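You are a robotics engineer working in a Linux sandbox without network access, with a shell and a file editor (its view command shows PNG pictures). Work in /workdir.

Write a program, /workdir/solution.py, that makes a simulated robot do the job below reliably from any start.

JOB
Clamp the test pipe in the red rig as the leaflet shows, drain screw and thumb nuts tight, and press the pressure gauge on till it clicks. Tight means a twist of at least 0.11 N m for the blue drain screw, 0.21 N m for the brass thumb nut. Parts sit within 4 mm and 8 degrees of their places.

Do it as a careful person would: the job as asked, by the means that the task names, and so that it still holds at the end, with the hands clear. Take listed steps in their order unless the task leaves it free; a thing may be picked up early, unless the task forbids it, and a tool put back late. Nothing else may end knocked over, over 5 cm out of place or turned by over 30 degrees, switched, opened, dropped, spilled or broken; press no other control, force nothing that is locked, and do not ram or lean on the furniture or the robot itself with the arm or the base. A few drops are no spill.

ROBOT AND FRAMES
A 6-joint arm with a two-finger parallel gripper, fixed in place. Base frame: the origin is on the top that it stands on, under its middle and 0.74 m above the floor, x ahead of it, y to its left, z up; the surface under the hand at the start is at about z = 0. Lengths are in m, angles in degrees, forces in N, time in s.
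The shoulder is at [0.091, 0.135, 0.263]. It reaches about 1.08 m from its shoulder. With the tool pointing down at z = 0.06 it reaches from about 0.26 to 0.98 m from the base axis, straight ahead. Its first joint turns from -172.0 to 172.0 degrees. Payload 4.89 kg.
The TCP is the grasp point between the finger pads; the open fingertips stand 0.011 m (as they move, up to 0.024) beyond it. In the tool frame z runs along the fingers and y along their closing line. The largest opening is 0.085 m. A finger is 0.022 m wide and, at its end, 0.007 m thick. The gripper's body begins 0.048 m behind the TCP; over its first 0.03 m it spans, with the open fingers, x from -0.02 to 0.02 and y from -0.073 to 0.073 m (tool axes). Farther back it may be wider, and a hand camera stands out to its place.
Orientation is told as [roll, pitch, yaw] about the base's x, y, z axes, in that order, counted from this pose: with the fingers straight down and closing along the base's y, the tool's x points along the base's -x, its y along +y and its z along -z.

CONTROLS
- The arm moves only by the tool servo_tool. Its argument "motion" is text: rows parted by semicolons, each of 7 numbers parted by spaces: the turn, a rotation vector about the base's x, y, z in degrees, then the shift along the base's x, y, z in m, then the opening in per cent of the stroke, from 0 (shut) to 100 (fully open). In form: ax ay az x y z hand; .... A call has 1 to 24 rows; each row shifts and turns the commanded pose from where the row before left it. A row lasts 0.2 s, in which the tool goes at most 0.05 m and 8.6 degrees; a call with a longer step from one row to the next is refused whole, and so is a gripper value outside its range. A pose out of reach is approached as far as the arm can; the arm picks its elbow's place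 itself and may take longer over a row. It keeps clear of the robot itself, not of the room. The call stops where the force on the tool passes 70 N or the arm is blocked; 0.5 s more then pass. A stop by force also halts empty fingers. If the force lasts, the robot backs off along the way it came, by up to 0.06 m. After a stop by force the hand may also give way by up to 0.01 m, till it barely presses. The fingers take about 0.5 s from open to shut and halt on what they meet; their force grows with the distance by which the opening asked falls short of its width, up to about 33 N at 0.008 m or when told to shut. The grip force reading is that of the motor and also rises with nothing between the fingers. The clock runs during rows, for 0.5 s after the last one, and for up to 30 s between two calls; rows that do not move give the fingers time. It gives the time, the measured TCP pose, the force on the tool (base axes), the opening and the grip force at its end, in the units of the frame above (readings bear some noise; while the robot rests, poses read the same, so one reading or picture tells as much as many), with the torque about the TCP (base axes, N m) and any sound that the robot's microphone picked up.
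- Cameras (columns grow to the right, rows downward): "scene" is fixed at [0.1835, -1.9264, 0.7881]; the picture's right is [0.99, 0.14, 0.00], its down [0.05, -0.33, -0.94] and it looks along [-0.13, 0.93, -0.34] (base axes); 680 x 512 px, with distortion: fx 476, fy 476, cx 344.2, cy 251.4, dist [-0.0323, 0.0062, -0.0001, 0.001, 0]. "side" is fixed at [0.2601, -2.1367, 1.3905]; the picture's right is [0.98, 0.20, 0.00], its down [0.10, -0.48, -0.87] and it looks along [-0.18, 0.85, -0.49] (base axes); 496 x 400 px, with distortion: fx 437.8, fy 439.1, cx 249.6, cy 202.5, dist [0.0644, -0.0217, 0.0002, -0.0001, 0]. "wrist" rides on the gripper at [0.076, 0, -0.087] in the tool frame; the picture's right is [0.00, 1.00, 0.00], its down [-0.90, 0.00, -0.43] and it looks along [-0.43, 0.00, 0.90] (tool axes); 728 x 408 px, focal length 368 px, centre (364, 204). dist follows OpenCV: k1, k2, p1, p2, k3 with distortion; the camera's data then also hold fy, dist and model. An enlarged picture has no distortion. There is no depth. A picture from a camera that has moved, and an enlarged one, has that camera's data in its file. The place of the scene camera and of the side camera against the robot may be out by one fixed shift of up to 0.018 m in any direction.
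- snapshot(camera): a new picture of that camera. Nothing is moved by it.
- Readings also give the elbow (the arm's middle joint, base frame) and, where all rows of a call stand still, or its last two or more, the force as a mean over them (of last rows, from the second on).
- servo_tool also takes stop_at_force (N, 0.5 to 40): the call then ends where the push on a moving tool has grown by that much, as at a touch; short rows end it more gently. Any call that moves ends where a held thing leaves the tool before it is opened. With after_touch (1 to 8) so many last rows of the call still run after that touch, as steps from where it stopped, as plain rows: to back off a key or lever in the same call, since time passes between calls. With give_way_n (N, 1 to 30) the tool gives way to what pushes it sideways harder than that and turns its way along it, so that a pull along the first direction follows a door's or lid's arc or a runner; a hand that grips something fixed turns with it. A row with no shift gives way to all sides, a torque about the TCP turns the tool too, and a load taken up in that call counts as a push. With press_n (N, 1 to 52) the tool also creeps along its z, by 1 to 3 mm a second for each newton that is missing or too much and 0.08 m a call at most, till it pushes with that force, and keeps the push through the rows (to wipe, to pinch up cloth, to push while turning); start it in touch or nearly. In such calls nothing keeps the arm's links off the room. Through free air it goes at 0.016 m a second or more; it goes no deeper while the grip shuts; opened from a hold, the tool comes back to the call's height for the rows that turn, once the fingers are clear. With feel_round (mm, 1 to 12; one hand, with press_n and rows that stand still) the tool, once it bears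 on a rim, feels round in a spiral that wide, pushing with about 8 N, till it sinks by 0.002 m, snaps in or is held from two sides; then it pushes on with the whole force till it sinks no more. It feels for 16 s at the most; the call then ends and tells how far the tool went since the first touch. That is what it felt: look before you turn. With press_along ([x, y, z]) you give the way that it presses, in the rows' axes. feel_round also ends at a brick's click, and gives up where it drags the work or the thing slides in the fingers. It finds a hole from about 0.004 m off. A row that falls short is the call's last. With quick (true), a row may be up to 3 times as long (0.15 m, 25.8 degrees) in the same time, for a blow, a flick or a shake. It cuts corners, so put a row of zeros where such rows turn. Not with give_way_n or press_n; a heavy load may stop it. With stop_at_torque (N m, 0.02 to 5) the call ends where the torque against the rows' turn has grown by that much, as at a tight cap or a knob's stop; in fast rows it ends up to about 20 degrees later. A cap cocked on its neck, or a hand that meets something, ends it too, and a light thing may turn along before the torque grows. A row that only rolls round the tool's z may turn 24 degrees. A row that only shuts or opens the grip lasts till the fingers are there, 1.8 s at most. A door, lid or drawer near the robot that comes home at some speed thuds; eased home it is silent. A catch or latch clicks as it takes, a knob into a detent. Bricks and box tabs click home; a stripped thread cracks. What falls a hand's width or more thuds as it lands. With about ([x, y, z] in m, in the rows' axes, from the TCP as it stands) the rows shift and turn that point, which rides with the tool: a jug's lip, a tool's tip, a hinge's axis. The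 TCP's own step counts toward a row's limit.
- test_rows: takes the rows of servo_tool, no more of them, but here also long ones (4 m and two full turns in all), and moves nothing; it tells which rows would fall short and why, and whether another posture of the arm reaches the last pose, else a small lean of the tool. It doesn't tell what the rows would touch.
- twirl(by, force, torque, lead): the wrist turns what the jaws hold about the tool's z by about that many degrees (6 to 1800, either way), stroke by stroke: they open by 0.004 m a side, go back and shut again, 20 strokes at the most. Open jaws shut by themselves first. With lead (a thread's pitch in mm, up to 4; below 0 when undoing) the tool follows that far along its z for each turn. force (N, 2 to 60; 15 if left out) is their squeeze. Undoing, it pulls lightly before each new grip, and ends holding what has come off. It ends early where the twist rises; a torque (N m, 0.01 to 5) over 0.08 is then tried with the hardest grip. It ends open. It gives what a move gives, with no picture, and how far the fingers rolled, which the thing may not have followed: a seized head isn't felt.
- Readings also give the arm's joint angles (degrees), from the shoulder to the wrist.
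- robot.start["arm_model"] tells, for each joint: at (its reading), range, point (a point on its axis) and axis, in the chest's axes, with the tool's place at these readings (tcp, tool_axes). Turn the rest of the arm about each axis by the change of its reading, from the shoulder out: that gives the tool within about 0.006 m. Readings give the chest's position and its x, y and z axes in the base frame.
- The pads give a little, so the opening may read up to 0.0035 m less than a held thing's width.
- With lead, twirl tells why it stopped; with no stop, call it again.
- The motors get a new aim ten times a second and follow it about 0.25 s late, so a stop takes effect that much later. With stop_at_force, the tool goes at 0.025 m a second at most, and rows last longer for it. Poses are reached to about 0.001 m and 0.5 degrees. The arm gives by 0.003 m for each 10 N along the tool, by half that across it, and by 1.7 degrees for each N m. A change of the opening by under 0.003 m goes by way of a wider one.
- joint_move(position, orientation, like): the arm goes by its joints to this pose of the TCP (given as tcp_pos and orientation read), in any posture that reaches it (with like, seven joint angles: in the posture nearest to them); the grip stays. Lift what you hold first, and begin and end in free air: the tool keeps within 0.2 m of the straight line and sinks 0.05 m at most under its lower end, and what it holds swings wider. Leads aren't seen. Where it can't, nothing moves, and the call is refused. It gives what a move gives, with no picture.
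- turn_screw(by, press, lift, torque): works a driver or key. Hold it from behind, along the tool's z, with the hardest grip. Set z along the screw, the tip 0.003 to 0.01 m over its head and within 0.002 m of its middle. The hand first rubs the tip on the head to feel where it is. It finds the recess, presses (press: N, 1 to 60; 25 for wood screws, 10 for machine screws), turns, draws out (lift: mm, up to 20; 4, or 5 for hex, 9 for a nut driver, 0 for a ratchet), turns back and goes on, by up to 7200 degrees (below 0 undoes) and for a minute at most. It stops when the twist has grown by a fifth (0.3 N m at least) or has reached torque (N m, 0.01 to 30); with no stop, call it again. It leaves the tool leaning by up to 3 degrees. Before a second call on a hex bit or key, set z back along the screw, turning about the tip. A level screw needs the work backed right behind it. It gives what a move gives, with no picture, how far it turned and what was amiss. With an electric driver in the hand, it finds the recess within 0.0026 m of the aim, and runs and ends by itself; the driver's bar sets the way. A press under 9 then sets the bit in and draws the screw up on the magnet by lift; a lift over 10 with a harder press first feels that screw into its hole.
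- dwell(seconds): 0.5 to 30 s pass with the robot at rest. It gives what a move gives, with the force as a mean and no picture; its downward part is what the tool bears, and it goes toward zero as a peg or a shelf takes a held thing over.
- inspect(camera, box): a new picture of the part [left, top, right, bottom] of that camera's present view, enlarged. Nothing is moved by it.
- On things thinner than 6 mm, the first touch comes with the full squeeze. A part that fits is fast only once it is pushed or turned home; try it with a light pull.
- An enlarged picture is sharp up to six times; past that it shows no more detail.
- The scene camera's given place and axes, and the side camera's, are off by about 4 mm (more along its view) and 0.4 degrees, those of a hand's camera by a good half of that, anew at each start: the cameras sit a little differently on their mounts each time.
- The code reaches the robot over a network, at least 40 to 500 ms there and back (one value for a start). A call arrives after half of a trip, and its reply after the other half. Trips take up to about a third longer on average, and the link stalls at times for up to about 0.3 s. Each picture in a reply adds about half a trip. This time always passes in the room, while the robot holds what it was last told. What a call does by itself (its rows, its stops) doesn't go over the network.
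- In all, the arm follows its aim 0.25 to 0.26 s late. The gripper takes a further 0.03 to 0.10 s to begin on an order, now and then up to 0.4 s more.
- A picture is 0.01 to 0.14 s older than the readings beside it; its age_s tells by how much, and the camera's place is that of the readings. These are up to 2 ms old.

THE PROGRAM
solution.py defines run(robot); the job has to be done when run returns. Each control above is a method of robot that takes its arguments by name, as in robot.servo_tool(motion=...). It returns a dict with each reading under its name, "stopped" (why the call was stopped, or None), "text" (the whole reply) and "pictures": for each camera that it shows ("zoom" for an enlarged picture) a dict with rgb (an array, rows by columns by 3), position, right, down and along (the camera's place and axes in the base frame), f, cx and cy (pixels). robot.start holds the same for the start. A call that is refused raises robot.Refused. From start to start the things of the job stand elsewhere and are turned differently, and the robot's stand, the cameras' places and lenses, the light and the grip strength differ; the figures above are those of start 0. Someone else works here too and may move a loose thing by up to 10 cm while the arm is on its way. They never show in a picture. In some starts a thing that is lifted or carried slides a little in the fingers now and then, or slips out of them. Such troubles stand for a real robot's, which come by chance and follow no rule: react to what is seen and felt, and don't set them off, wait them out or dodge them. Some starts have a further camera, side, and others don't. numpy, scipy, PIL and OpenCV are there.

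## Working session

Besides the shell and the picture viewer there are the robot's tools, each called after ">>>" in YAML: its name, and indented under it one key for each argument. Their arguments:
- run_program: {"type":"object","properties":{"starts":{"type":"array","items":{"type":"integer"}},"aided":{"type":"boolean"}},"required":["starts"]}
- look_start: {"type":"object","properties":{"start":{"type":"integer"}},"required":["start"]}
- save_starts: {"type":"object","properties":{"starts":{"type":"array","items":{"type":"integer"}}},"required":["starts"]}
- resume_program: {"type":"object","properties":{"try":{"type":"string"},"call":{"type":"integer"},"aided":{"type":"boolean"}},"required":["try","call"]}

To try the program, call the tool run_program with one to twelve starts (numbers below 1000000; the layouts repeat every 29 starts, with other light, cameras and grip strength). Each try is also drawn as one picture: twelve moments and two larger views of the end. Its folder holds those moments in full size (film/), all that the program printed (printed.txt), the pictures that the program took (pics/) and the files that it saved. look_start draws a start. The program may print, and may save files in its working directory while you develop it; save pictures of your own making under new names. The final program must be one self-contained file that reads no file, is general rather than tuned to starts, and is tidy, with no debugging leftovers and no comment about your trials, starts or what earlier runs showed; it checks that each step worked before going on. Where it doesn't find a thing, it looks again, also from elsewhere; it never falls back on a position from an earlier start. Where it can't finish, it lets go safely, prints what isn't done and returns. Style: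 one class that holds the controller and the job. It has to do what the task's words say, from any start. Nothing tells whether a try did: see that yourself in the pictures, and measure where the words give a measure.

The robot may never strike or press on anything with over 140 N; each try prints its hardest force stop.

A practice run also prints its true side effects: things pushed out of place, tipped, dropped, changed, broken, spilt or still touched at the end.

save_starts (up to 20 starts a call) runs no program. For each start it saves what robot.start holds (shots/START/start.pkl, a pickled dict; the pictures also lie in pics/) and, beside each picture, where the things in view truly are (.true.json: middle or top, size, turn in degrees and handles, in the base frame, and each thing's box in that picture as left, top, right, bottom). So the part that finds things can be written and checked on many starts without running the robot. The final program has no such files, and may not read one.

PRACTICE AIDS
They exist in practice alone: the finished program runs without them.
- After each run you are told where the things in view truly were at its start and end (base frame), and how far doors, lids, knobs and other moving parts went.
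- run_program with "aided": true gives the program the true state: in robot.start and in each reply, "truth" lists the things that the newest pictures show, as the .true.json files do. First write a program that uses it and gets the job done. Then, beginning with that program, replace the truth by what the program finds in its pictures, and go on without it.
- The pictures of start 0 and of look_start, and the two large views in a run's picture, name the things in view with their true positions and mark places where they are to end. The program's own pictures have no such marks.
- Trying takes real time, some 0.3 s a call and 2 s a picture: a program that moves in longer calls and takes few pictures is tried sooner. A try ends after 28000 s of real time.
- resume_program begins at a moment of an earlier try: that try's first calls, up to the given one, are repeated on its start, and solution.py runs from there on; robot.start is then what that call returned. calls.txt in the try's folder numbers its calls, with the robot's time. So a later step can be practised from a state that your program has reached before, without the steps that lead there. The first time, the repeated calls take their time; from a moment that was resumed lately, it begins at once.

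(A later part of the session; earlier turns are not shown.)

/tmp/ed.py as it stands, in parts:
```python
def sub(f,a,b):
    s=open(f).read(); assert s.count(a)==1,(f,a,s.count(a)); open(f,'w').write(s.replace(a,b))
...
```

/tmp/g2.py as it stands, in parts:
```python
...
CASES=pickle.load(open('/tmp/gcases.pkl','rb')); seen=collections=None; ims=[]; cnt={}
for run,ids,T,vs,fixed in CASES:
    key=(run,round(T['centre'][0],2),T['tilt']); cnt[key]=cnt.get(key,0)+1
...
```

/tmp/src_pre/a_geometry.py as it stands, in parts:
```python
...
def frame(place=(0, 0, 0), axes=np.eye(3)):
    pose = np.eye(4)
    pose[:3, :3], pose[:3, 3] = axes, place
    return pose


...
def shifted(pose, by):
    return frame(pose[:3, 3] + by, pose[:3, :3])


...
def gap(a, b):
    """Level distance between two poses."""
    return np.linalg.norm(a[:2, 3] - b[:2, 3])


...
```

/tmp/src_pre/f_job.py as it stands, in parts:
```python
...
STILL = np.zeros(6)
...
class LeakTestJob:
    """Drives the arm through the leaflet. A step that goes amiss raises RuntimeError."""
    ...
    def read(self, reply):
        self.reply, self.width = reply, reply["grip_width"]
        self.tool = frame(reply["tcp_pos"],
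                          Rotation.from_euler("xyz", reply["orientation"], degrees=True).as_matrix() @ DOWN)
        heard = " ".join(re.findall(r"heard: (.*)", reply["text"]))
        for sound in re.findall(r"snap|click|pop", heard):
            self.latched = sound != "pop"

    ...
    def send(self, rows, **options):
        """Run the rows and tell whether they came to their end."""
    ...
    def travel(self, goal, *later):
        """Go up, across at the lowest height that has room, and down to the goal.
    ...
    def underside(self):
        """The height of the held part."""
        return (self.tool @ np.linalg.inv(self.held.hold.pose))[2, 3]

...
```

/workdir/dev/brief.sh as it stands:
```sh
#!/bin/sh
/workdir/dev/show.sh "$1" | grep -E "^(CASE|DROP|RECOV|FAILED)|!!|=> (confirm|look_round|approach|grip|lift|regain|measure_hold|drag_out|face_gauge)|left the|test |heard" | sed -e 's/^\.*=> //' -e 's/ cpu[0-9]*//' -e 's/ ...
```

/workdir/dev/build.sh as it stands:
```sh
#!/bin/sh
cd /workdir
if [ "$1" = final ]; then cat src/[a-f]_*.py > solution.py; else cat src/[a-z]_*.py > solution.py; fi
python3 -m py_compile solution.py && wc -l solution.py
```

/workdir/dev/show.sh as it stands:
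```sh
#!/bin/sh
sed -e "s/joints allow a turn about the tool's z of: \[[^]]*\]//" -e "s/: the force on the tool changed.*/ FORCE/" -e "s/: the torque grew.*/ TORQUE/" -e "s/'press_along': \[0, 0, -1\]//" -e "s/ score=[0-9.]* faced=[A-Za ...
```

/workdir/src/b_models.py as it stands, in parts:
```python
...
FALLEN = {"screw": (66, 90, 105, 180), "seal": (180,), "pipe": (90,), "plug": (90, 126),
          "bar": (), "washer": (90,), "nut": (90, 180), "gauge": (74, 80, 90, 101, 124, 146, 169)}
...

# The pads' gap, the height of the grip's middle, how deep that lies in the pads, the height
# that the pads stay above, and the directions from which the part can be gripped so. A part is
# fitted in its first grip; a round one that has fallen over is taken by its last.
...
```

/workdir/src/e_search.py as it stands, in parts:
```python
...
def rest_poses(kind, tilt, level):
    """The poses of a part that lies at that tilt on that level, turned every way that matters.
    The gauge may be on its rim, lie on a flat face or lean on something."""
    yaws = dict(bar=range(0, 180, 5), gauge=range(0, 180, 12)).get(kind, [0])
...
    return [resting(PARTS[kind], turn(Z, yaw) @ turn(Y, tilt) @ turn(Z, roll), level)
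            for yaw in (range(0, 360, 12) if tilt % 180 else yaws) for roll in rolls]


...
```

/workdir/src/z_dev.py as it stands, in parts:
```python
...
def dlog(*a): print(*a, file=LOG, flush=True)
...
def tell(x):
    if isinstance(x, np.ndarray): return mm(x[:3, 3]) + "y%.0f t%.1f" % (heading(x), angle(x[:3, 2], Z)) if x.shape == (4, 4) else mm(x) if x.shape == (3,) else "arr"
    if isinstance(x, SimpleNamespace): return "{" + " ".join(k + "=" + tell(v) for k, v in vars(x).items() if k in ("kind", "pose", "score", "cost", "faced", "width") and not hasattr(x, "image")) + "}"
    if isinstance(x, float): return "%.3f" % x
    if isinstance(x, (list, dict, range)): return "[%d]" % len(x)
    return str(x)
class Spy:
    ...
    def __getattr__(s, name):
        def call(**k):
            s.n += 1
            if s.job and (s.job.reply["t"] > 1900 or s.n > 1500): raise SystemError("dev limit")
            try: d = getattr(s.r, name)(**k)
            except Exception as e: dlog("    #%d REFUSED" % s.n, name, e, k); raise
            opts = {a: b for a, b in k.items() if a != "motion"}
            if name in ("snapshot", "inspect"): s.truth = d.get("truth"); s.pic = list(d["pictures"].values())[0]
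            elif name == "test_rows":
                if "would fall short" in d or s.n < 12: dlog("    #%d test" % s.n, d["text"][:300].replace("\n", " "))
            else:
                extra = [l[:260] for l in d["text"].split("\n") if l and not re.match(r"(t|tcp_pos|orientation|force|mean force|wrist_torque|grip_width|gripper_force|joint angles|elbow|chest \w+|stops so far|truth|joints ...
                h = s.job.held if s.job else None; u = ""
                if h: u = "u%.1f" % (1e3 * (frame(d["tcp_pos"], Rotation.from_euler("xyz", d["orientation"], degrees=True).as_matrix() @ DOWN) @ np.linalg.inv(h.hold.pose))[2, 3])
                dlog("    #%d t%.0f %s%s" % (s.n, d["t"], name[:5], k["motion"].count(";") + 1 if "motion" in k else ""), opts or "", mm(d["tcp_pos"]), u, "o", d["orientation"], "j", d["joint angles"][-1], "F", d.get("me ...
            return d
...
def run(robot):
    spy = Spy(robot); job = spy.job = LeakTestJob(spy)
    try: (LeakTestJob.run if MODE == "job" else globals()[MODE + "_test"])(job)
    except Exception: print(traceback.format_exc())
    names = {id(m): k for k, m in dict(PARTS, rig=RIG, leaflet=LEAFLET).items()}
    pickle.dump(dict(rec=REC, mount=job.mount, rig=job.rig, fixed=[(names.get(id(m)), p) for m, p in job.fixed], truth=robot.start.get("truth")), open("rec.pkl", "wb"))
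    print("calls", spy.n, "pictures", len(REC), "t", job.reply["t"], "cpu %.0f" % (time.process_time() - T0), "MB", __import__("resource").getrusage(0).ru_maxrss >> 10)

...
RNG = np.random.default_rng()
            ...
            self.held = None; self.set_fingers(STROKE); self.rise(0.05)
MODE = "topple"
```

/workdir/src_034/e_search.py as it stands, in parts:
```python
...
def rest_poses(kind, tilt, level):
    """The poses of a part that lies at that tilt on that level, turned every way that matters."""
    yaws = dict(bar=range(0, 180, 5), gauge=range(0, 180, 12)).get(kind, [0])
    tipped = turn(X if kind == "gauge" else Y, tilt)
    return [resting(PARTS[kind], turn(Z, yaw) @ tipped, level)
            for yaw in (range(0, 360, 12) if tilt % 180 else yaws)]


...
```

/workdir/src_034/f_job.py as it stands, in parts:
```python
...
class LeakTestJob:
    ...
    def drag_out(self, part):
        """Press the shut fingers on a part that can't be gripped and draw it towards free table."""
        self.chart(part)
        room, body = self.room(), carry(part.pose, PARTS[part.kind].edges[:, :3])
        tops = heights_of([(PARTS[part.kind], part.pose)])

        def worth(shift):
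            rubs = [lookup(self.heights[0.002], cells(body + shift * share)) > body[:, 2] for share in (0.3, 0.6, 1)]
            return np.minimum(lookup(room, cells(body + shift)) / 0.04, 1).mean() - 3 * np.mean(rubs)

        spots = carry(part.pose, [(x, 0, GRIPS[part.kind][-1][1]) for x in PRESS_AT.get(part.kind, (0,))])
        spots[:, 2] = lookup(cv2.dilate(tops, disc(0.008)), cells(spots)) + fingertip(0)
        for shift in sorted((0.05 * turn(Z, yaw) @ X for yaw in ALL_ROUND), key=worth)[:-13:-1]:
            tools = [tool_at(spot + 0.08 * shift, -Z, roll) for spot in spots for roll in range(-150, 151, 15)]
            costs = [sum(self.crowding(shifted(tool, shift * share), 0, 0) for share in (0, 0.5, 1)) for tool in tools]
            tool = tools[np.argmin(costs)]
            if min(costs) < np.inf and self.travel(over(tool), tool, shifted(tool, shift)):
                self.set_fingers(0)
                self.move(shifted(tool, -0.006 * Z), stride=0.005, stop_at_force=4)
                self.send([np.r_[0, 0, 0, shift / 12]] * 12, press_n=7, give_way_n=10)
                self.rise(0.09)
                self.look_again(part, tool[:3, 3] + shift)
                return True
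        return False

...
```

View /workdir/view/s.png

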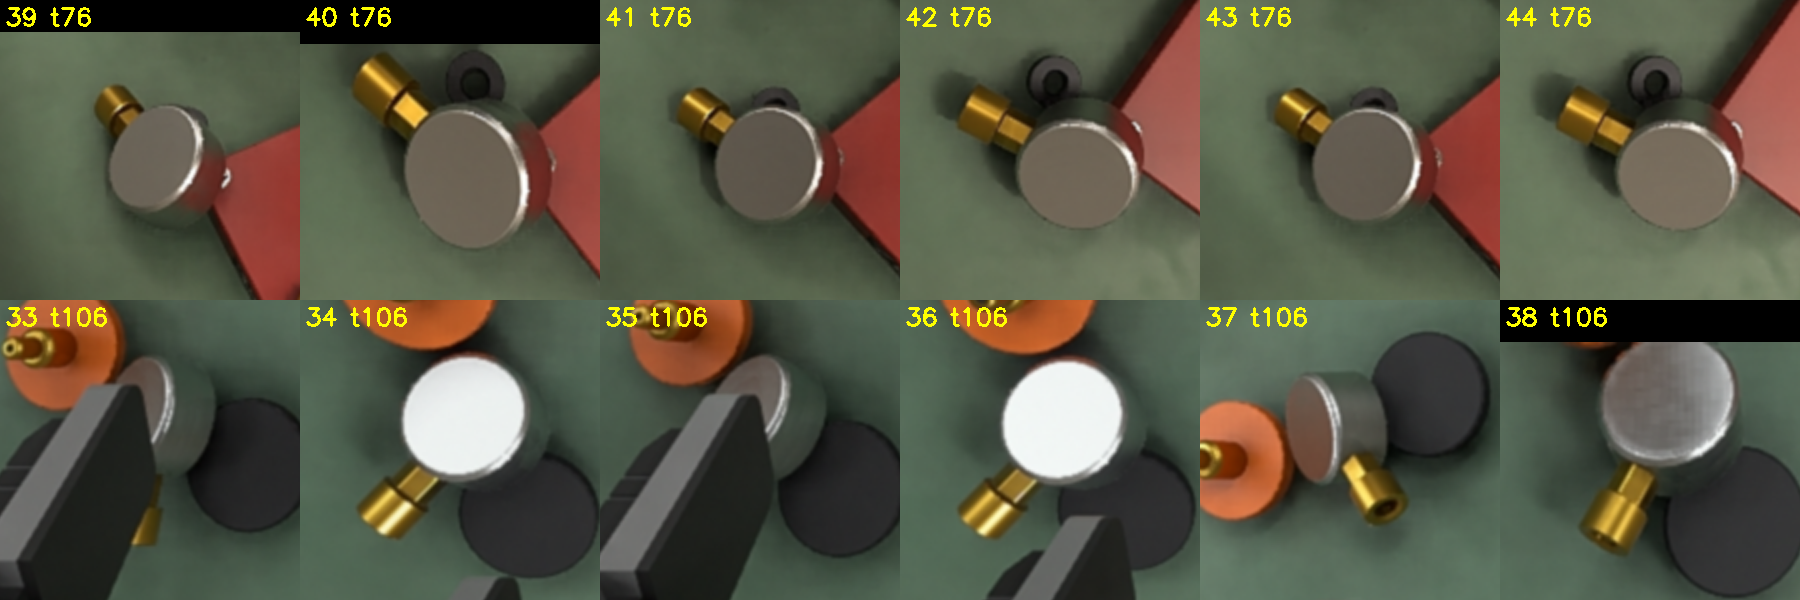

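```bash
cd /workdir; export OMP_NUM_THREADS=1 OPENBLAS_NUM_THREADS=1; python - <<'E'
exec(open('/tmp/ed.py').read())
M,V,S='/workdir/src/b_models.py','/workdir/src/d_vision.py','/workdir/src/e_search.py'
sub(S,'''    """The poses of a part that lies at that tilt on that level, turned every way that matters.
    The gauge may be on its rim, lie on a flat face or lean on something."""''','''    """The poses of a part that lies at that tilt on that level, turned every way that matters."""''')
sub(S,'rolls = {90: (90,), 80: (-58, -35, 35, 58)}.get(tilt, (0,)) if kind == "gauge" else (0,)','rolls = GAUGE_ROLLS.get(tilt, (0,)) if kind == "gauge" else (0,)')
sub(M,'(74, 80, 90, 101, 124,','(74, 80, 90, 101, 105, 124,')
sub(M,'RIGHTS_ITSELF = {"seal": 70, "pipe": 20, "plug": 60, "washer": 60, "nut": 70}\n','''RIGHTS_ITSELF = {"seal": 70, "pipe": 20, "plug": 60, "washer": 60, "nut": 70}
# A fallen gauge is on its rim, or at these tilts rolled about its stem: flat or propped up.
GAUGE_ROLLS = {80: (-58, -35, 35, 58), 90: (90,), 105: (-50, 50, 90)}
''')
sub(J,'self.send([np.r_[0, 0, 0, shift / 12]] * 12, press_n=7, give_way_n=10)','self.send([STILL] * 6 + [np.r_[0, 0, 0, shift / 18]] * 18, press_n=7, give_way_n=10)')
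s=open('src/z_dev.py').read()
s=s[:s.rindex('MODE = "topple"')]+'''def way_test(self):
    plain = LeakTestJob.feed; left = {"gauge": 2, str(RNG.choice(["screw", "seal", "plug", "washer", "nut", "bar", "pipe"])): 1}
    def hooked(self, step):
        if left.get(step.kind, 0) > 0:
            left[step.kind] -= 1; hold = self.held.hold; goal = hold.seat @ hold.pose
            far = gap(self.tool, goal); share = np.clip(1 - RNG.uniform(0.06, 0.16) / far, 0, 1)
            mid = frame(self.tool[:3, 3] + share * (goal[:3, 3] - self.tool[:3, 3]), self.tool[:3, :3])
            mid = shifted(mid, Z * (self.tool[2, 3] + (0.19 if step.kind == "gauge" else 0.165) - self.underside() - mid[2, 3]))
            if self.travel(mid):
                dlog("DROP", step.kind, tell(mid)); print("DROP", step.kind)
                self.send([np.r_[STILL, hold.width + 0.012]] * 3); self.send([STILL] * 4)
        return plain(self, step)
    LeakTestJob.feed = hooked
    self.run()
MODE = "way"
'''
s=s.replace('["t"] > 1900 or s.n > 1500','["t"] > 2200 or s.n > 1500')
open('src/z_dev.py','w').write(s)
E
python /tmp/g.py | tail -42 | awk '{print $1,$NF}' | uniq -c | tr '\n' ';'; sed -i 's/^for run,ids,T,vs,fixed in CASES:/for run,ids,T,vs,fixed in [c for c in CASES if c[0][:3]=="036"]:/' /tmp/g2.py; python /tmp/g2.py | sed 's/(sup.*) //' | cut -c1-120; dev/build.sh
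```

```text
      1 036_start14 73;      1 036_start2 98;      1 036_start2 169;      1 036_start2 73;      5 036_start2 76;      3 036_start2 77;      6 036_start2 78;      2 036_start2 86;      1 036_start2 80;      5 036_start2 86;      2 036_start2 90;      2 036_start21 73;      1 036_start5 73;      5 036_start5 106;      1 036_start7 169;      1 036_start7 73;      1 036_start7 90;      1 036_start7 73;      2 036_start7 90;036_start11 [12, 13] 169  | t169 d1 s0.42 [169, 169]  cpu11
036_start11 [15, 16] 90  | t90 d2 s0.34 [90, 77, 105]  cpu11
036_start11 [17, 18] 90  | t90 d0 s0.50 [90, 80]  cpu6
036_start11 [44, 45] 90  | t90 d2 s0.40 [90, 105, 74]  cpu11
036_start11 [58, 59] 77  | t78 d1 s0.36 [78, 105, 89, 74] | t80 d24 s0.28 [80, 91, 105]  cpu11
036_start11 [60, 61] 77  | t85 d0 s0.37 [85, 78, 105] | t80 d26 s0.30 [80, 105, 85]  cpu11
036_start11 [63, 64] 90  | t90 d1 s0.44 [90, 105, 80]  cpu12
036_start14 [12, 13] 73  | t74 d1 s0.48 [74, 101]  cpu8
036_start14 [21, 22] 79  | t77 d1 s0.38 [77, 101, 124]  cpu12
036_start14 [35, 36] 73  | t74 d1 s0.40 [74, 101, 74, 146]  cpu12
036_start14 [37, 38] 73  | t74 d1 s0.37 [74, 103, 81, 124]  cpu16
036_start14 [39, 40] 79  | t74 d0 s0.37 [74, 80, 101, 124]  cpu16
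036_start14 [41, 42] 73  | t74 d0 s0.42 [74, 101, 124]  cpu17
036_start14 [43, 44] 73  | t74 d0 s0.43 [74, 81, 101, 124]  cpu16
036_start14 [45, 46] 73  | t74 d1 s0.41 [74, 84, 101, 124]  cpu14
036_start2 [12, 13] 98  | t101 d1 s0.44 [101, 74, 124, 146]  cpu10
036_start2 [21, 22] 169  | t169 d0 s0.49 [169]  cpu11
036_start2 [25, 26] 73  | t74 d1 s0.51 [74, 101, 124, 80]  cpu9
036_start2 [39, 40] 76  | t80 d1 s0.46 [80, 90, 90, 105]  cpu15
036_start2 [41, 42] 76  | t80 d1 s0.35 [80, 90, 84, 74]  cpu18
036_start2 [49, 50] 77  | t80 d1 s0.37 [80, 83, 90, 105]  cpu17
036_start2 [51, 52] 77  | t80 d1 s0.37 [80, 83, 90, 105]  cpu17
036_start2 [55, 56] 78  | t80 d1 s0.39 [80, 90, 90, 104]  cpu17
036_start2 [57, 58] 78  | t80 d1 s0.32 [80, 90, 90, 105]  cpu18
036_start2 [67, 68] 86  | t90 d3 s0.35 [90, 80, 90, 105]  cpu18
036_start2 [70, 71] 86  | t84 d1 s0.35 [84, 105, 88, 90]  cpu17
036_start2 [72, 73] 80  | t80 d1 s0.39 [80, 84, 105, 90]  cpu16
036_start2 [84, 85] 90  | t90 d1 s0.37 [90, 105, 80, 90]  cpu13
036_start21 [12, 13] 73  | t74 d0 s0.50 [74, 101, 146]  cpu8
036_start21 [28, 29] 73  | t74 d1 s0.51 [74, 101]  cpu8
036_start5 [13, 14] 73  | t74 d2 s0.36 [74, 101, 0, 124]  cpu13
036_start5 [33, 34] 106  | t105 d3 s0.34 [105, 90, 80, 101]  cpu11
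036_start5 [37, 38] 106  | t105 d1 s0.29 [105, 90]  cpu8
036_start7 [14, 15] 169  | t169 d1 s0.42 [169, 74, 101]  cpu15
036_start7 [18, 19] 73  | t74 d0 s0.40 [74, 101, 90, 126]  cpu7
036_start7 [41, 42] 90  | t90 d1 s0.35 [90, 80, 105]  cpu8
036_start7 [48, 49] 73  | t74 d1 s0.42 [74, 101]  cpu11
036_start7 [57, 58] 90  | t90 d1 s0.34 [90, 80, 105]  cpu14
036_start7 [59, 60] 90  | t90 d0 s0.42 [90, 105, 80]  cpu14
1763 solution.py
```

```bash
cd /workdir; tail -3 solution.py; dev/brief.sh runs/036_start14/log.txt 175 | grep -v "^approach\|^lift True\|^grip True" | awk '/^CASE gauge/{n++} n==3' | head -40; grep -n "look 36 " -A42 runs/036_start14/log.txt | cut -c1-220
```

```text
    LeakTestJob.feed = hooked
    self.run()
MODE = "way"
CASE gauge
hold width=0.024 cost=0.019} direct
confirm True {gauge (461 -548 4)y-160 t0.9} TRUE [((460 -550 0) -160 0)]
hold width=0.024 cost=0.001} direct
DROP gauge
DROP tilt -55.214957762538475
look_round None {gauge (280 -444 10)y-50 t74.0}[74 101 74 146] TRUE [((303 -474 21) -50 73)]
look_round None {gauge (263 -433 10)y-47 t74.0}[74 103 81 124] TRUE [((288 -461 21) -47 73)]
drag_out True
look_round None {gauge (253 -423 10)y-45 t74.0}[74 80 101 124] TRUE [((279 -450 22) -44 79)]
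drag_out True
look_round None {gauge (251 -422 10)y-44 t74.0}[74 101 124] TRUE [((278 -448 21) -44 73)]
drag_out True
look_round None {gauge (243 -419 10)y-44 t74.0}[74 81 101 124] TRUE [((270 -445 21) -44 73)]
drag_out True
look_round None {gauge (226 -414 10)y-46 t74.0}[74 84 101 124] TRUE [((253 -441 21) -46 73)]
drag_out True
hold width=0.024 cost=5.371} aside
confirm True {gauge (227 -414 10)y-46 t74.0} TRUE [((253 -441 21) -46 73)]
hold width=0.024 cost=5.367} aside
measure_hold None in tool (11 -0 61) tilt -13 was (12 0 61) base (401 -590 94)y-120 t0 TRUE [((402 -591 94) -120 1)]
face_gauge None {gauge (400 -590 0)y-120 t0.0}
hold width=0.024 cost=0.075} direct
confirm True {gauge (399 -589 0)y-120 t0.0} TRUE [((400 -590 0) -120 0)]
hold width=0.024 cost=0.001} direct
RECOVERED gauge
measure_hold None in tool (-0 0 63) tilt 0 was (-1 -0 63) base (400 -591 94)y20 t0 TRUE [((400 -591 94) 20 0)]
334:    #219 look 36 look_at
335-.=> look_round None {kind=gauge pose=(280.3 -444.7 10.9)y-50 t74.0 score=0.395 faced=False}[74, 101, 74, 146] TRUE [('(303.0 -474.0 21.0)', -50.0, 73)] cpu73
336-.approach {kind=gauge pose=(280.3 -444.7 10.9)y-50 t74.0 score=0.395 faced=False} [1] 0 [0]
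337-.=> approach None NONE cpu74
338-.drag_out {kind=gauge pose=(280.3 -444.7 10.9)y-50 t74.0 score=0.395 faced=False}
339-    #221 t444 servo24  (310.3 -483.0 214.0)  o [-0.2, -0.5, 66.2] j -143.2 F [0.1, -0.2, 0.0] T [0.01, 0.1, 0.01] w85.3 g0
340-    #222 t446 servo5  (307.8 -479.5 143.6)  o [0.0, 0.2, 72.8] j -149.9 F [0.3, 0.2, 0.3] T [-0.01, 0.02, 0.03] w85.3 g0
341-    #223 t447 servo1  (307.8 -479.5 143.7)  o [0.0, 0.2, 72.8] j -149.9 F [-0.14, -0.18, 0.29] T [0.02, 0.02, -0.01] w0.0 g24
342-    #224 t451 servo16 {'stop_at_force': 4} (307.7 -481.7 73.7)  o [0.0, 0.2, 72.8] j -149.9 F [0.3, 0.5, 0.5] T [0.02, 0.01, 0.0] w0.0 g24 stopped in row 16: the force on the tool changed by as much as was asked; the
343-    #225 t454 servo12 {'press_n': 7, 'give_way_n': 10} (258.7 -473.9 66.0)  o [0.1, 0.0, 72.9] j -155.2 F [0.0, -0.1, -0.3] T [0.02, 0.0, 0.02] w0.0 g23
344-    #226 t456 servo3  (256.2 -475.1 157.4)  o [0.0, 0.0, 72.8] j -155.5 F [0.1, -0.3, -0.8] T [-0.01, 0.01, -0.02] w0.0 g23
345-..look_round gauge (258.8 -473.4 74.4) ()
346-    #228 t461 servo24  (277.9 -536.7 208.1)  o [8.4, 31.8, -64.1] j -14.3 F [-0.5, 0.9, -0.5] T [-0.04, -0.02, 0.0] w85.5 g0
347-    #229 t463 servo5  (278.8 -545.8 207.9)  o [-4.7, 36.8, -87.6] j 5.2 F [0.15, 0.05, 0.06] T [-0.02, -0.01, 0.02] w85.5 g0
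348-    #230 look 37 look_at
349-    #232 t466 servo9  (233.3 -432.9 217.3)  o [6.3, 6.5, -84.5] j -3.6 F [-0.06, 0.3, -0.22] T [-0.06, 0.0, -0.01] w85.5 g0
350-    #233 look 38 look_at
351-..=> look_round None {kind=gauge pose=(263.2 -433.0 10.9)y-47 t74.0 score=0.372 faced=False}[74, 103, 81, 124] TRUE [('(288.0 -461.0 21.0)', -47.0, 73)] cpu89
352-.=> drag_out True  cpu89
353-.approach {kind=gauge pose=(263.2 -433.0 10.9)y-47 t74.0 score=0.372 faced=False} [1] 0 [0]
354-.=> approach None NONE cpu90
355-.drag_out {kind=gauge pose=(263.2 -433.0 10.9)y-47 t74.0 score=0.372 faced=False}
356-    #235 t487 servo24  (289.8 -467.0 217.3)  o [-0.3, -0.4, 65.0] j -143.9 F [-0.9, -0.3, 0.6] T [0.01, 0.0, 0.0] w85.5 g0
357-    #236 t489 servo5  (292.9 -470.0 144.6)  o [0.2, -0.1, 71.5] j -149.9 F [-0.1, -0.3, 0.7] T [0.0, 0.02, -0.01] w85.5 g0
358-    #237 t490 servo1  (292.9 -469.8 144.1)  o [0.1, -0.1, 71.5] j -149.9 F [-0.07, -0.06, 0.08] T [0.0, -0.01, 0.02] w0.1 g22
359-    #238 t494 servo16 {'stop_at_force': 4} (293.3 -469.3 73.6)  o [0.1, -0.1, 71.5] j -149.9 F [0.3, 0.2, 1.1] T [-0.01, 0.01, -0.03] w0.1 g21 stopped in row 16: the force on the tool changed by as much as was asked;
360-    #239 t497 servo12 {'press_n': 7, 'give_way_n': 10} (243.4 -460.1 63.4)  o [0.1, -0.1, 71.5] j -155.5 F [0.1, 0.3, 0.6] T [-0.02, -0.01, 0.01] w0.1 g21
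361-    #240 t498 servo3  (243.3 -458.3 153.8)  o [0.1, 0.0, 71.5] j -155.5 F [-0.2, 0.0, -0.1] T [0.01, 0.06, 0.0] w0.1 g21
362-..look_round gauge (243.7 -460.0 74.4) ()
363-    #242 t504 servo24  (260.3 -523.2 207.0)  o [8.8, 31.7, -63.8] j -15.7 F [0.6, -0.4, -0.8] T [-0.02, 0.01, 0.01] w85.3 g0
364-    #243 t506 servo5  (262.4 -532.3 207.8)  o [-4.1, 36.9, -87.6] j 4.1 F [0.12, 0.36, 0.41] T [0.0, 0.01, -0.01] w85.3 g0
365-    #244 look 39 look_at
366-    #246 t509 servo10  (209.6 -419.9 214.3)  o [10.9, 8.6, -98.4] j 3.9 F [-0.32, 0.29, -0.1] T [-0.03, 0.04, 0.0] w85.3 g0
367-    #247 look 40 look_at
368-..=> look_round None {kind=gauge pose=(253.0 -423.8 10.9)y-45 t74.0 score=0.367 faced=False}[74, 80, 101, 124] TRUE [('(279.0 -450.0 22.0)', -44.0, 79)] cpu102
369-.=> drag_out True  cpu102
370-.approach {kind=gauge pose=(253.0 -423.8 10.9)y-45 t74.0 score=0.367 faced=False} [1] 0 [0]
371-.=> approach None NONE cpu102
372-.drag_out {kind=gauge pose=(253.0 -423.8 10.9)y-45 t74.0 score=0.367 faced=False}
373-    #249 t527 servo24  (273.7 -453.6 213.4)  o [-0.8, -1.2, 50.8] j -131.8 F [0.1, 0.3, 0.0] T [0.0, 0.01, 0.01] w85.3 g0
374-    #250 t529 servo7  (284.3 -454.7 144.6)  o [0.0, -0.1, 70.7] j -149.7 F [0.6, 0.0, 0.5] T [-0.02, 0.01, 0.01] w85.3 g0
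375-    #251 t530 servo1  (284.3 -455.3 144.5)  o [0.0, -0.1, 70.7] j -149.7 F [-0.07, -0.03, -0.08] T [-0.01, -0.05, 0.0] w0.0 g23
376-    #252 t534 servo16 {'stop_at_force': 4} (283.5 -459.2 73.0)  o [0.0, -0.1, 70.6] j -149.9 F [0.4, 0.4, 0.6] T [0.02, 0.0, 0.01] w0.0 g20 stopped in row 16: the force on the tool changed by as much as was asked; th
```

>>> run_program:
  starts: [24,26,8,16,19,4]
  aided: true

```text
start 24: the program ran to its end; ended at 1267 s after 673 calls; force stops 0; side effects: none; picture: runs/037_start24/film.png
truly, at the start (base frame, m): black seal middle [0.311, -0.169, 0.01], turned 81.0 degrees; test pipe middle [0.197, -0.295, 0.04], turned 4.0 degrees; orange plug middle [0.354, -0.297, 0.026], turned -16.0 degrees; clamp bar middle [0.491, -0.562, 0.006], turned 26.0 degrees; black washer middle [0.249, -0.575, 0.004], turned 88.0 degrees; black washer middle [0.33, -0.585, 0.004], turned 121.0 degrees; blue drain screw middle [0.201, -0.545, 0.017], turned 2.0 degrees; brass thumb nut middle [0.588, -0.402, 0.008], turned 55.0 degrees; brass thumb nut middle [0.55, -0.468, 0.008], turned 43.0 degrees; pressure gauge middle [0.346, -0.713, 0.039], turned -40.0 degrees
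truly, at the end (base frame, m): black seal middle [0.36, -0.446, 0.026], turned -26.0 degrees; test pipe middle [0.36, -0.445, 0.064], turned 37.0 degrees; orange plug middle [0.36, -0.445, 0.118], turned -129.0 degrees; clamp bar middle [0.361, -0.446, 0.117], turned 134.0 degrees; black washer middle [0.401, -0.487, 0.127], turned 60.0 degrees; blue drain screw middle [0.311, -0.495, 0.036], turned -141.0 degrees; brass thumb nut middle [0.402, -0.486, 0.139], turned 25.0 degrees; brass thumb nut middle [0.32, -0.404, 0.139], turned -94.0 degrees; pressure gauge middle [0.36, -0.445, 0.168], turned -45.0 degrees; leaflet middle [0.537, -0.157, 0.133], turned -44.0 degrees
screw: tight at 0.21 N m
DROP plug
Trying again, as the plug has left the fingers.
Trying again, as the washer has left the fingers.
Trying again, as the nut has left the fingers.
Trying again, as the nut has left the fingers.
nut: tight at 0.27 and 0.29 N m
DROP gauge
Trying again, as the gauge has left the fingers.
Trying again, as the gauge has left the fingers.
The pipe is clamped and the gauge is on.
calls 673 pictures 85 t 1266.5 cpu 144 MB 373

start 26: the program ran to its end; ended at 2201 s after 891 calls; force stops 0; side effects: leak gauge was dropped, not set down; leak nut was dropped, not set down; picture: runs/037_start26/film.png
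truly, at the start (base frame, m): black seal middle [0.184, -0.447, 0.01], turned 171.0 degrees; test pipe middle [0.104, -0.528, 0.04], turned 100.0 degrees; orange plug middle [0.389, -0.361, 0.026], turned -144.0 degrees; clamp bar middle [0.498, -0.841, 0.006], turned -7.0 degrees; black washer middle [0.449, -0.704, 0.004], turned -138.0 degrees; black washer middle [0.431, -0.764, 0.004], turned -89.0 degrees; blue drain screw middle [0.433, -0.508, 0.017], turned 142.0 degrees; brass thumb nut middle [0.665, -0.844, 0.008], turned 73.0 degrees; brass thumb nut middle [0.325, -0.431, 0.008], turned -27.0 degrees; pressure gauge middle [0.544, -0.595, 0.039], turned -167.0 degrees
truly, at the end (base frame, m): black seal middle [0.396, -0.552, 0.026], turned 13.0 degrees; test pipe middle [0.396, -0.551, 0.064], turned 139.0 degrees; orange plug middle [0.395, -0.552, 0.118], turned -151.0 degrees; clamp bar middle [0.396, -0.552, 0.117], turned -45.0 degrees; black washer middle [0.355, -0.511, 0.127], turned 175.0 degrees; black washer middle [0.436, -0.593, 0.128], turned -90.0 degrees; blue drain screw middle [0.347, -0.601, 0.036], turned -13.0 degrees; brass thumb nut middle [0.355, -0.51, 0.139], turned 122.0 degrees; brass thumb nut middle [0.437, -0.592, 0.14], turned -28.0 degrees; pressure gauge middle [0.544, -0.799, 0.021], turned -46.0 degrees; leaflet middle [0.587, -0.287, 0.133], turned -44.0 degrees
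as the gauge has left the fingers.
DROP gauge
Trying again, as the gauge has left the fingers.
Traceback (most recent call last):
  File "solution.py", line 1674, in run
    try: (LeakTestJob.run if MODE == "job" else globals()[MODE + "_test"])(job)
         ~~~~~~~~~~~~~~~~~~~~~~~~~~~~~~~~~~~~~~~~~~~~~~~~~~~~~~~~~~~~~~~~~^^^^^
  File "solution.py", line 1762, in way_test
    self.run()
    ~~~~~~~~^^
  File "solution.py", line 1592, in run
    self.insist(self.fit_part, step)
    ~~~~~~~~~~~^^^^^^^^^^^^^^^^^^^^^
  File "solution.py", line 1569, in insist
    return action(*arguments)
  File "solution.py", line 1646, in hooked
    try: out = plain(self, *a, **k)
               ~~~~~^^^^^^^^^^^^^^^
  File "solution.py", line 1426, in fit_part
    self.fetch(step.kind, [frame(place, self.rig[:3, :3] @ turn(Z, yaw)) for yaw in step.yaws],
    ~~~~~~~~~~^^^^^^^^^^^^^^^^^^^^^^^^^^^^^^^^^^^^^^^^^^^^^^^^^^^^^^^^^^^^^^^^^^^^^^^^^^^^^^^^^
  File "solution.py", line 1646, in hooked
    try: out = plain(self, *a, **k)
               ~~~~~^^^^^^^^^^^^^^^
  File "solution.py", line 1316, in fetch
    part = self.find(kind)
  File "solution.py", line 1121, in find
    self.look_round(kind, spot)
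    ~~~~~~~~~~~~~~~^^^^^^^^^^^^
  File "solution.py", line 1646, in hooked
    try: out = plain(self, *a, **k)
               ~~~~~^^^^^^^^^^^^^^^
  File "solution.py", line 1108, in look_round
    views = [*views, *self.look_over(spots, 0.33, -12), *self.look_over(spots, 0.33, 20)]
                                                         ~~~~~~~~~~~~~~^^^^^^^^^^^^^^^^^
  File "solution.py", line 1028, in look_over
    views.append(self.look_at(spot, ways, distance))
                 ~~~~~~~~~~~~^^^^^^^^^^^^^^^^^^^^^^
  File "solution.py", line 1017, in look_at
    view = self.look()
  File "solution.py", line 1667, in _looked
    view = _look(self, *a, **k); P = self.robot.pic; import sys
  File "solution.py", line 1001, in look
    picture = self.robot.snapshot(camera="wrist")["pictures"]["wrist"]
              ~~~~~~~~~~~~~~~~~~~^^^^^^^^^^^^^^^^
  File "solution.py", line 1627, in call
    if s.job and (s.job.reply["t"] > 2200 or s.n > 1500): raise SystemError("dev limit")
                                                          ^^^^^^^^^^^^^^^^^^^^^^^^^^^^^^
SystemError: dev limit

calls 892 pictures 169 t 2201.2 cpu 785 MB 465

start 8: the program ran to its end; ended at 1056 s after 473 calls; force stops 0; side effects: leak gauge was dropped, not set down; leak bar was dropped, not set down; picture: runs/037_start8/film.png
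truly, at the start (base frame, m): black seal middle [0.34, 0.011, 0.01], turned -50.0 degrees; test pipe middle [0.166, 0.283, 0.04], turned -110.0 degrees; orange plug middle [0.571, 0.317, 0.026], turned 65.0 degrees; clamp bar middle [0.5, 0.509, 0.006], turned -175.0 degrees; black washer middle [0.4, 0.58, 0.004], turned 106.0 degrees; black washer middle [0.255, 0.412, 0.004], turned -33.0 degrees; blue drain screw middle [0.225, 0.241, 0.017], turned 12.0 degrees; brass thumb nut middle [0.676, 0.409, 0.008], turned -55.0 degrees; brass thumb nut middle [0.356, 0.531, 0.008], turned 24.0 degrees; pressure gauge middle [0.739, 0.588, 0.039], turned -14.0 degrees; leaflet middle [0.185, 0.551, 0.133], turned 45.0 degrees
truly, at the end (base frame, m): black seal middle [0.411, 0.326, 0.026], turned -94.0 degrees; test pipe middle [0.411, 0.325, 0.064], turned 176.0 degrees; orange plug middle [0.411, 0.325, 0.118], turned 57.0 degrees; clamp bar middle [0.41, 0.325, 0.117], turned -135.0 degrees; blue drain screw middle [0.46, 0.276, 0.036], turned -151.0 degrees; brass thumb nut middle [0.369, 0.284, 0.139], turned -170.0 degrees; brass thumb nut middle [0.451, 0.366, 0.14], turned -158.0 degrees; pressure gauge middle [0.411, 0.325, 0.168], turned 44.0 degrees; leaflet middle [0.185, 0.551, 0.133], turned 45.0 degrees
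screw: tight at 0.17 N m
DROP bar
Trying again, as the bar has left the fingers.
nut: tight at 0.28 and 0.29 N m
DROP gauge
Trying again, as the gauge has left the fingers.
DROP gauge
Trying again, as the gauge has left the fingers.
The pipe is clamped and the gauge is on.
calls 473 pictures 54 t 1055.6 cpu 101 MB 327

start 16: the program ran to its end; ended at 986 s after 498 calls; force stops 0; side effects: none; picture: runs/037_start16/film.png
truly, at the start (base frame, m): black seal middle [0.477, 0.056, 0.01], turned 90.0 degrees; test pipe middle [0.531, -0.12, 0.04], turned -25.0 degrees; orange plug middle [0.528, -0.341, 0.026], turned 144.0 degrees; clamp bar middle [0.898, 0.005, 0.006], turned 165.0 degrees; black washer middle [0.919, -0.137, 0.004], turned 45.0 degrees; black washer middle [0.827, -0.09, 0.004], turned 123.0 degrees; blue drain screw middle [0.404, -0.193, 0.017], turned -69.0 degrees; brass thumb nut middle [1.028, -0.179, 0.008], turned -92.0 degrees; brass thumb nut middle [1.072, -0.081, 0.008], turned -16.0 degrees; pressure gauge middle [0.858, -0.193, 0.039], turned 143.0 degrees
truly, at the end (base frame, m): black seal middle [0.67, -0.11, 0.026], turned -60.0 degrees; test pipe middle [0.67, -0.109, 0.064], turned -1.0 degrees; orange plug middle [0.67, -0.109, 0.118], turned 176.0 degrees; clamp bar middle [0.67, -0.109, 0.118], turned 180.0 degrees; black washer middle [0.728, -0.109, 0.128], turned 16.0 degrees; black washer middle [0.612, -0.11, 0.128], turned 132.0 degrees; blue drain screw middle [0.67, -0.18, 0.036], turned -119.0 degrees; brass thumb nut middle [0.612, -0.11, 0.14], turned -144.0 degrees; brass thumb nut middle [0.728, -0.11, 0.14], turned -60.0 degrees; pressure gauge middle [0.67, -0.109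, 0.169], turned 0.0 degrees; leaflet middle [0.748, 0.188, 0.133], turned 4.0 degrees
DROP screw
Trying again, as the screw has left the fingers.
screw: tight at 0.20 N m
nut: tight at 0.28 and 0.46 N m
DROP gauge
Trying again, as the gauge has left the fingers.
DROP gauge
Trying again, as the gauge has left the fingers.
The pipe is clamped and the gauge is on.
calls 498 pictures 62 t 986.4 cpu 108 MB 339

start 19: the program ran to its end; ended at 1644 s after 1018 calls; force stops 0; side effects: none; picture: runs/037_start19/film.png
truly, at the start (base frame, m): black seal middle [0.567, 0.047, 0.01], turned -124.0 degrees; test pipe middle [0.485, -0.211, 0.04], turned 155.0 degrees; orange plug middle [0.663, -0.113, 0.026], turned -44.0 degrees; clamp bar middle [0.7, -0.515, 0.006], turned -128.0 degrees; black washer middle [0.73, -0.566, 0.004], turned 144.0 degrees; black washer middle [0.575, -0.188, 0.004], turned 104.0 degrees; blue drain screw middle [0.732, -0.136, 0.017], turned 111.0 degrees; brass thumb nut middle [0.664, -0.645, 0.008], turned -62.0 degrees; brass thumb nut middle [0.568, -0.458, 0.008], turned -170.0 degrees; pressure gauge middle [0.793, -0.534, 0.039], turned -14.0 degrees
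truly, at the end (base frame, m): black seal middle [0.643, -0.304, 0.026], turned 80.0 degrees; test pipe middle [0.643, -0.303, 0.064], turned 133.0 degrees; orange plug middle [0.644, -0.304, 0.118], turned -60.0 degrees; clamp bar middle [0.644, -0.304, 0.118], turned -45.0 degrees; black washer middle [0.644, -0.352, 0.027], turned -173.0 degrees; black washer middle [0.603, -0.264, 0.128], turned 100.0 degrees; blue drain screw middle [0.594, -0.354, 0.036], turned 13.0 degrees; brass thumb nut middle [0.664, -0.645, 0.008], turned -62.0 degrees; brass thumb nut middle [0.568, -0.458, 0.008], turned -170.0 degrees; pressure gauge middle [0.793, -0.534, 0.039], turned -14.0 degrees; leaflet middle [0.871, -0.079, 0.133], turned -46.0 degrees
screw: tight at 0.17 N m
DROP washer
Trying again, as the washer has left the fingers.
Trying again, as no washer is to be found within reach.
Trying again, as no washer is to be found within reach.
Trying again, as no washer is to be found within reach.
Trying again, as no washer is to be found within reach.
Trying again, as no washer is to be found within reach.
Trying again, as no washer is to be found within reach.
Trying again, as no washer is to be found within reach.
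Stopped, as no washer is to be found within reach. Not done: washer, nut, gauge.
calls 1018 pictures 284 t 1644.3 cpu 394 MB 394

start 4: the program ran to its end; ended at 1216 s after 592 calls; force stops 0; side effects: none; picture: runs/037_start4/film.png
truly, at the start (base frame, m): black seal middle [0.36, -0.279, 0.01], turned 19.0 degrees; test pipe middle [0.57, -0.08, 0.04], turned 41.0 degrees; orange plug middle [0.436, -0.188, 0.026], turned 136.0 degrees; clamp bar middle [0.778, -0.361, 0.011], turned 44.0 degrees; black washer middle [0.698, -0.311, 0.004], turned 19.0 degrees; blue drain screw middle [0.411, -0.083, 0.023], turned 114.0 degrees; brass thumb nut middle [0.713, -0.475, 0.008], turned -176.0 degrees; brass thumb nut middle [0.806, -0.583, 0.008], turned 101.0 degrees; pressure gauge middle [0.444, -0.511, 0.039], turned 59.0 degrees
truly, at the end (base frame, m): black seal middle [0.573, -0.304, 0.026], turned -87.0 degrees; test pipe middle [0.573, -0.305, 0.064], turned -23.0 degrees; orange plug middle [0.573, -0.305, 0.118], turned 143.0 degrees; clamp bar middle [0.572, -0.304, 0.117], turned -46.0 degrees; black washer middle [0.531, -0.263, 0.127], turned -106.0 degrees; blue drain screw middle [0.523, -0.354, 0.036], turned 4.0 degrees; brass thumb nut middle [0.532, -0.263, 0.139], turned 102.0 degrees; brass thumb nut middle [0.614, -0.345, 0.139], turned 69.0 degrees; pressure gauge middle [0.573, -0.305, 0.168], turned -45.0 degrees; leaflet middle [0.798, -0.079, 0.133], turned -45.0 degrees
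screw: tight at 0.20 N m
DROP washer
Trying again, as the washer has left the fingers.
Trying again, as the washer has left the fingers.
nut: tight at 0.26 and 0.39 N m
DROP gauge
Trying again, as the gauge has left the fingers.
DROP gauge
Trying again, as the gauge has left the fingers.
The pipe is clamped and the gauge is on.
calls 592 pictures 80 t 1216.3 cpu 203 MB 324
```

```bash
cd /workdir; dev/build.sh final; dev/brief.sh runs/037_start26/log.txt 190 | grep -v "^lift True\|^grip True" | awk '/^DROP gauge/{n++} n==2' | head -48; echo ==19; dev/brief.sh runs/037_start19/log.txt 190 | awk '/^DROP washer/{n++} n==1' | grep -v "look_round None TRUE" | head -16
```

```text
1606 solution.py
DROP gauge (343 -601 253)y24 t179.9
 #530 t1030 heard: thud
.!! fit_part RuntimeError(the gauge has left the fingers)
regain False
look_round None {gauge (348 -519 134)y134 t3.8}[4 146] TRUE [((544 -799 21) -46 73)]
face_gauge None {gauge (348 -519 134)y134 t3.8}
hold width=0.024 cost=0.091} aside
look_round None {gauge (508 -755 0)y132 t0.0}[0] TRUE [((544 -799 21) -46 73)]
confirm False {gauge (348 -519 134)y134 t3.8} TRUE [((544 -799 21) -46 73)]
face_gauge None {gauge (508 -755 0)y132 t0.0}
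hold width=0.024 cost=0.136} aside
look_round None {gauge (568 -825 10)y133 t74.0}[74 101 124 0] TRUE [((544 -799 21) -46 73)]
confirm False {gauge (508 -755 0)y132 t0.0} TRUE [((544 -799 21) -46 73)]
hold width=0.024 cost=9.053} aside
look_round None {gauge (568 -825 10)y134 t74.0}[74 101 124 145] TRUE [((544 -799 21) -46 73)]
confirm False {gauge (568 -825 10)y133 t74.0} TRUE [((544 -799 21) -46 73)]
hold width=0.024 cost=9.151} aside
look_round None TRUE [((544 -799 21) -46 73)]
confirm False {gauge (568 -825 10)y134 t74.0} TRUE [((544 -799 21) -46 73)]
look_round None {gauge (364 -536 130)y134 t3.2}[3] TRUE [((544 -799 21) -46 73)]
face_gauge None {gauge (364 -536 130)y134 t3.2}
hold width=0.024 cost=0.086} aside
look_round None {gauge (512 -763 0)y129 t0.0}[0 0] TRUE [((544 -799 21) -46 73)]
confirm False {gauge (364 -536 130)y134 t3.2} TRUE [((544 -799 21) -46 73)]
face_gauge None {gauge (512 -763 0)y129 t0.0}
hold width=0.024 cost=0.143} aside
look_round None TRUE [((544 -799 21) -46 73)]
confirm False {gauge (512 -763 0)y129 t0.0} TRUE [((544 -799 21) -46 73)]
look_round None {gauge (348 -519 133)y134 t4.2}[4 146] TRUE [((544 -799 21) -46 73)]
face_gauge None {gauge (348 -519 133)y134 t4.2}
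hold width=0.024 cost=0.090} aside
look_round None TRUE [((544 -799 21) -46 73)]
confirm False {gauge (348 -519 133)y134 t4.2} TRUE [((544 -799 21) -46 73)]
look_round None TRUE [((544 -799 21) -46 73)]
look_round None TRUE [((544 -799 21) -46 73)]
look_round None TRUE [((544 -799 21) -46 73)]
look_round None TRUE [((544 -799 21) -46 73)]
look_round None TRUE [((544 -799 21) -46 73)]
look_round None TRUE [((544 -799 21) -46 73)]
look_round None TRUE [((544 -799 21) -46 73)]
look_round None TRUE [((544 -799 21) -46 73)]
look_round None TRUE [((544 -799 21) -46 73)]
look_round None TRUE [((544 -799 21) -46 73)]
look_round None TRUE [((544 -799 21) -46 73)]
look_round None TRUE [((544 -799 21) -46 73)]
look_round None TRUE [((544 -799 21) -46 73)]
look_round None {gauge (365 -536 133)y135 t4.3}[4] TRUE [((544 -799 21) -46 73)]
face_gauge None {gauge (365 -536 133)y135 t4.3}
==19
DROP washer (642 -358 190)y-162 t179.8
 #173 t319 heard: thud
.!! fit_part RuntimeError(the washer has left the fingers)
regain False
hold width=0.021 cost=0.441} direct
confirm True {washer (574 -187 0)y-1 t0.0} TRUE [((644 -352 27) -173 90) ((575 -188 0) 104 0)]
hold width=0.021 cost=0.303} direct
grip True
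lift True
measure_hold None in tool (0 0 25) tilt -0 was (0 0 25) base (601 -261 172)y-5 t0 TRUE [((644 -352 27) -173 90) ((601 -262 173) 100 0)]
regain False
 #274 test would fall short: row 9 10 11 12 13 14 15 (row 9: the arm would meet the robots body; short by 0.005 m and 3 degrees; no clear posture reaches the last pose from here; it does wit
 #275 test would fall short: row 9 10 11 12 13 14 15 16 (row 9: the arm would meet the robots body; short by 0.004 m and 3 degrees; no clear posture reaches the last pose from here; it does 
 #276 test would fall short: row 9 10 11 12 13 14 15 16 17 18 19 20 21 (row 9: the arm would meet the robots body; short by 0.008 m and 2 degrees; no clear posture reaches the last pose from
 #277 test would fall short: row 9 10 11 (row 9: the arm would meet the robots body; short by 0.004 m and 3 degrees; no clear posture reaches the last pose from here; it does with the tool t
 #278 test would fall short: row 10 11 12 (row 10: the arm would meet the robots body; short by 0.008 m and 6 degrees; no clear posture reaches the last pose from here; it does with the tool
```

```bash
cd /workdir; ls; wc -l solution.py src/*.py; cat dev/build.sh; awk 'length>120' solution.py | wc -l
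```

```text
__pycache__
data
dev
log.txt
pics
runs
shots
solution.py
src
src_020
src_028
src_032
src_034
start0
view
  1606 solution.py
   144 src/a_geometry.py
    81 src/b_models.py
   194 src/c_robot.py
   207 src/d_vision.py
   198 src/e_search.py
   782 src/f_job.py
   157 src/z_dev.py
  3369 total
#!/bin/sh
cd /workdir
if [ "$1" = final ]; then cat src/[a-f]_*.py > solution.py; else cat src/[a-z]_*.py > solution.py; fi
python3 -m py_compile solution.py && wc -l solution.py
0
```

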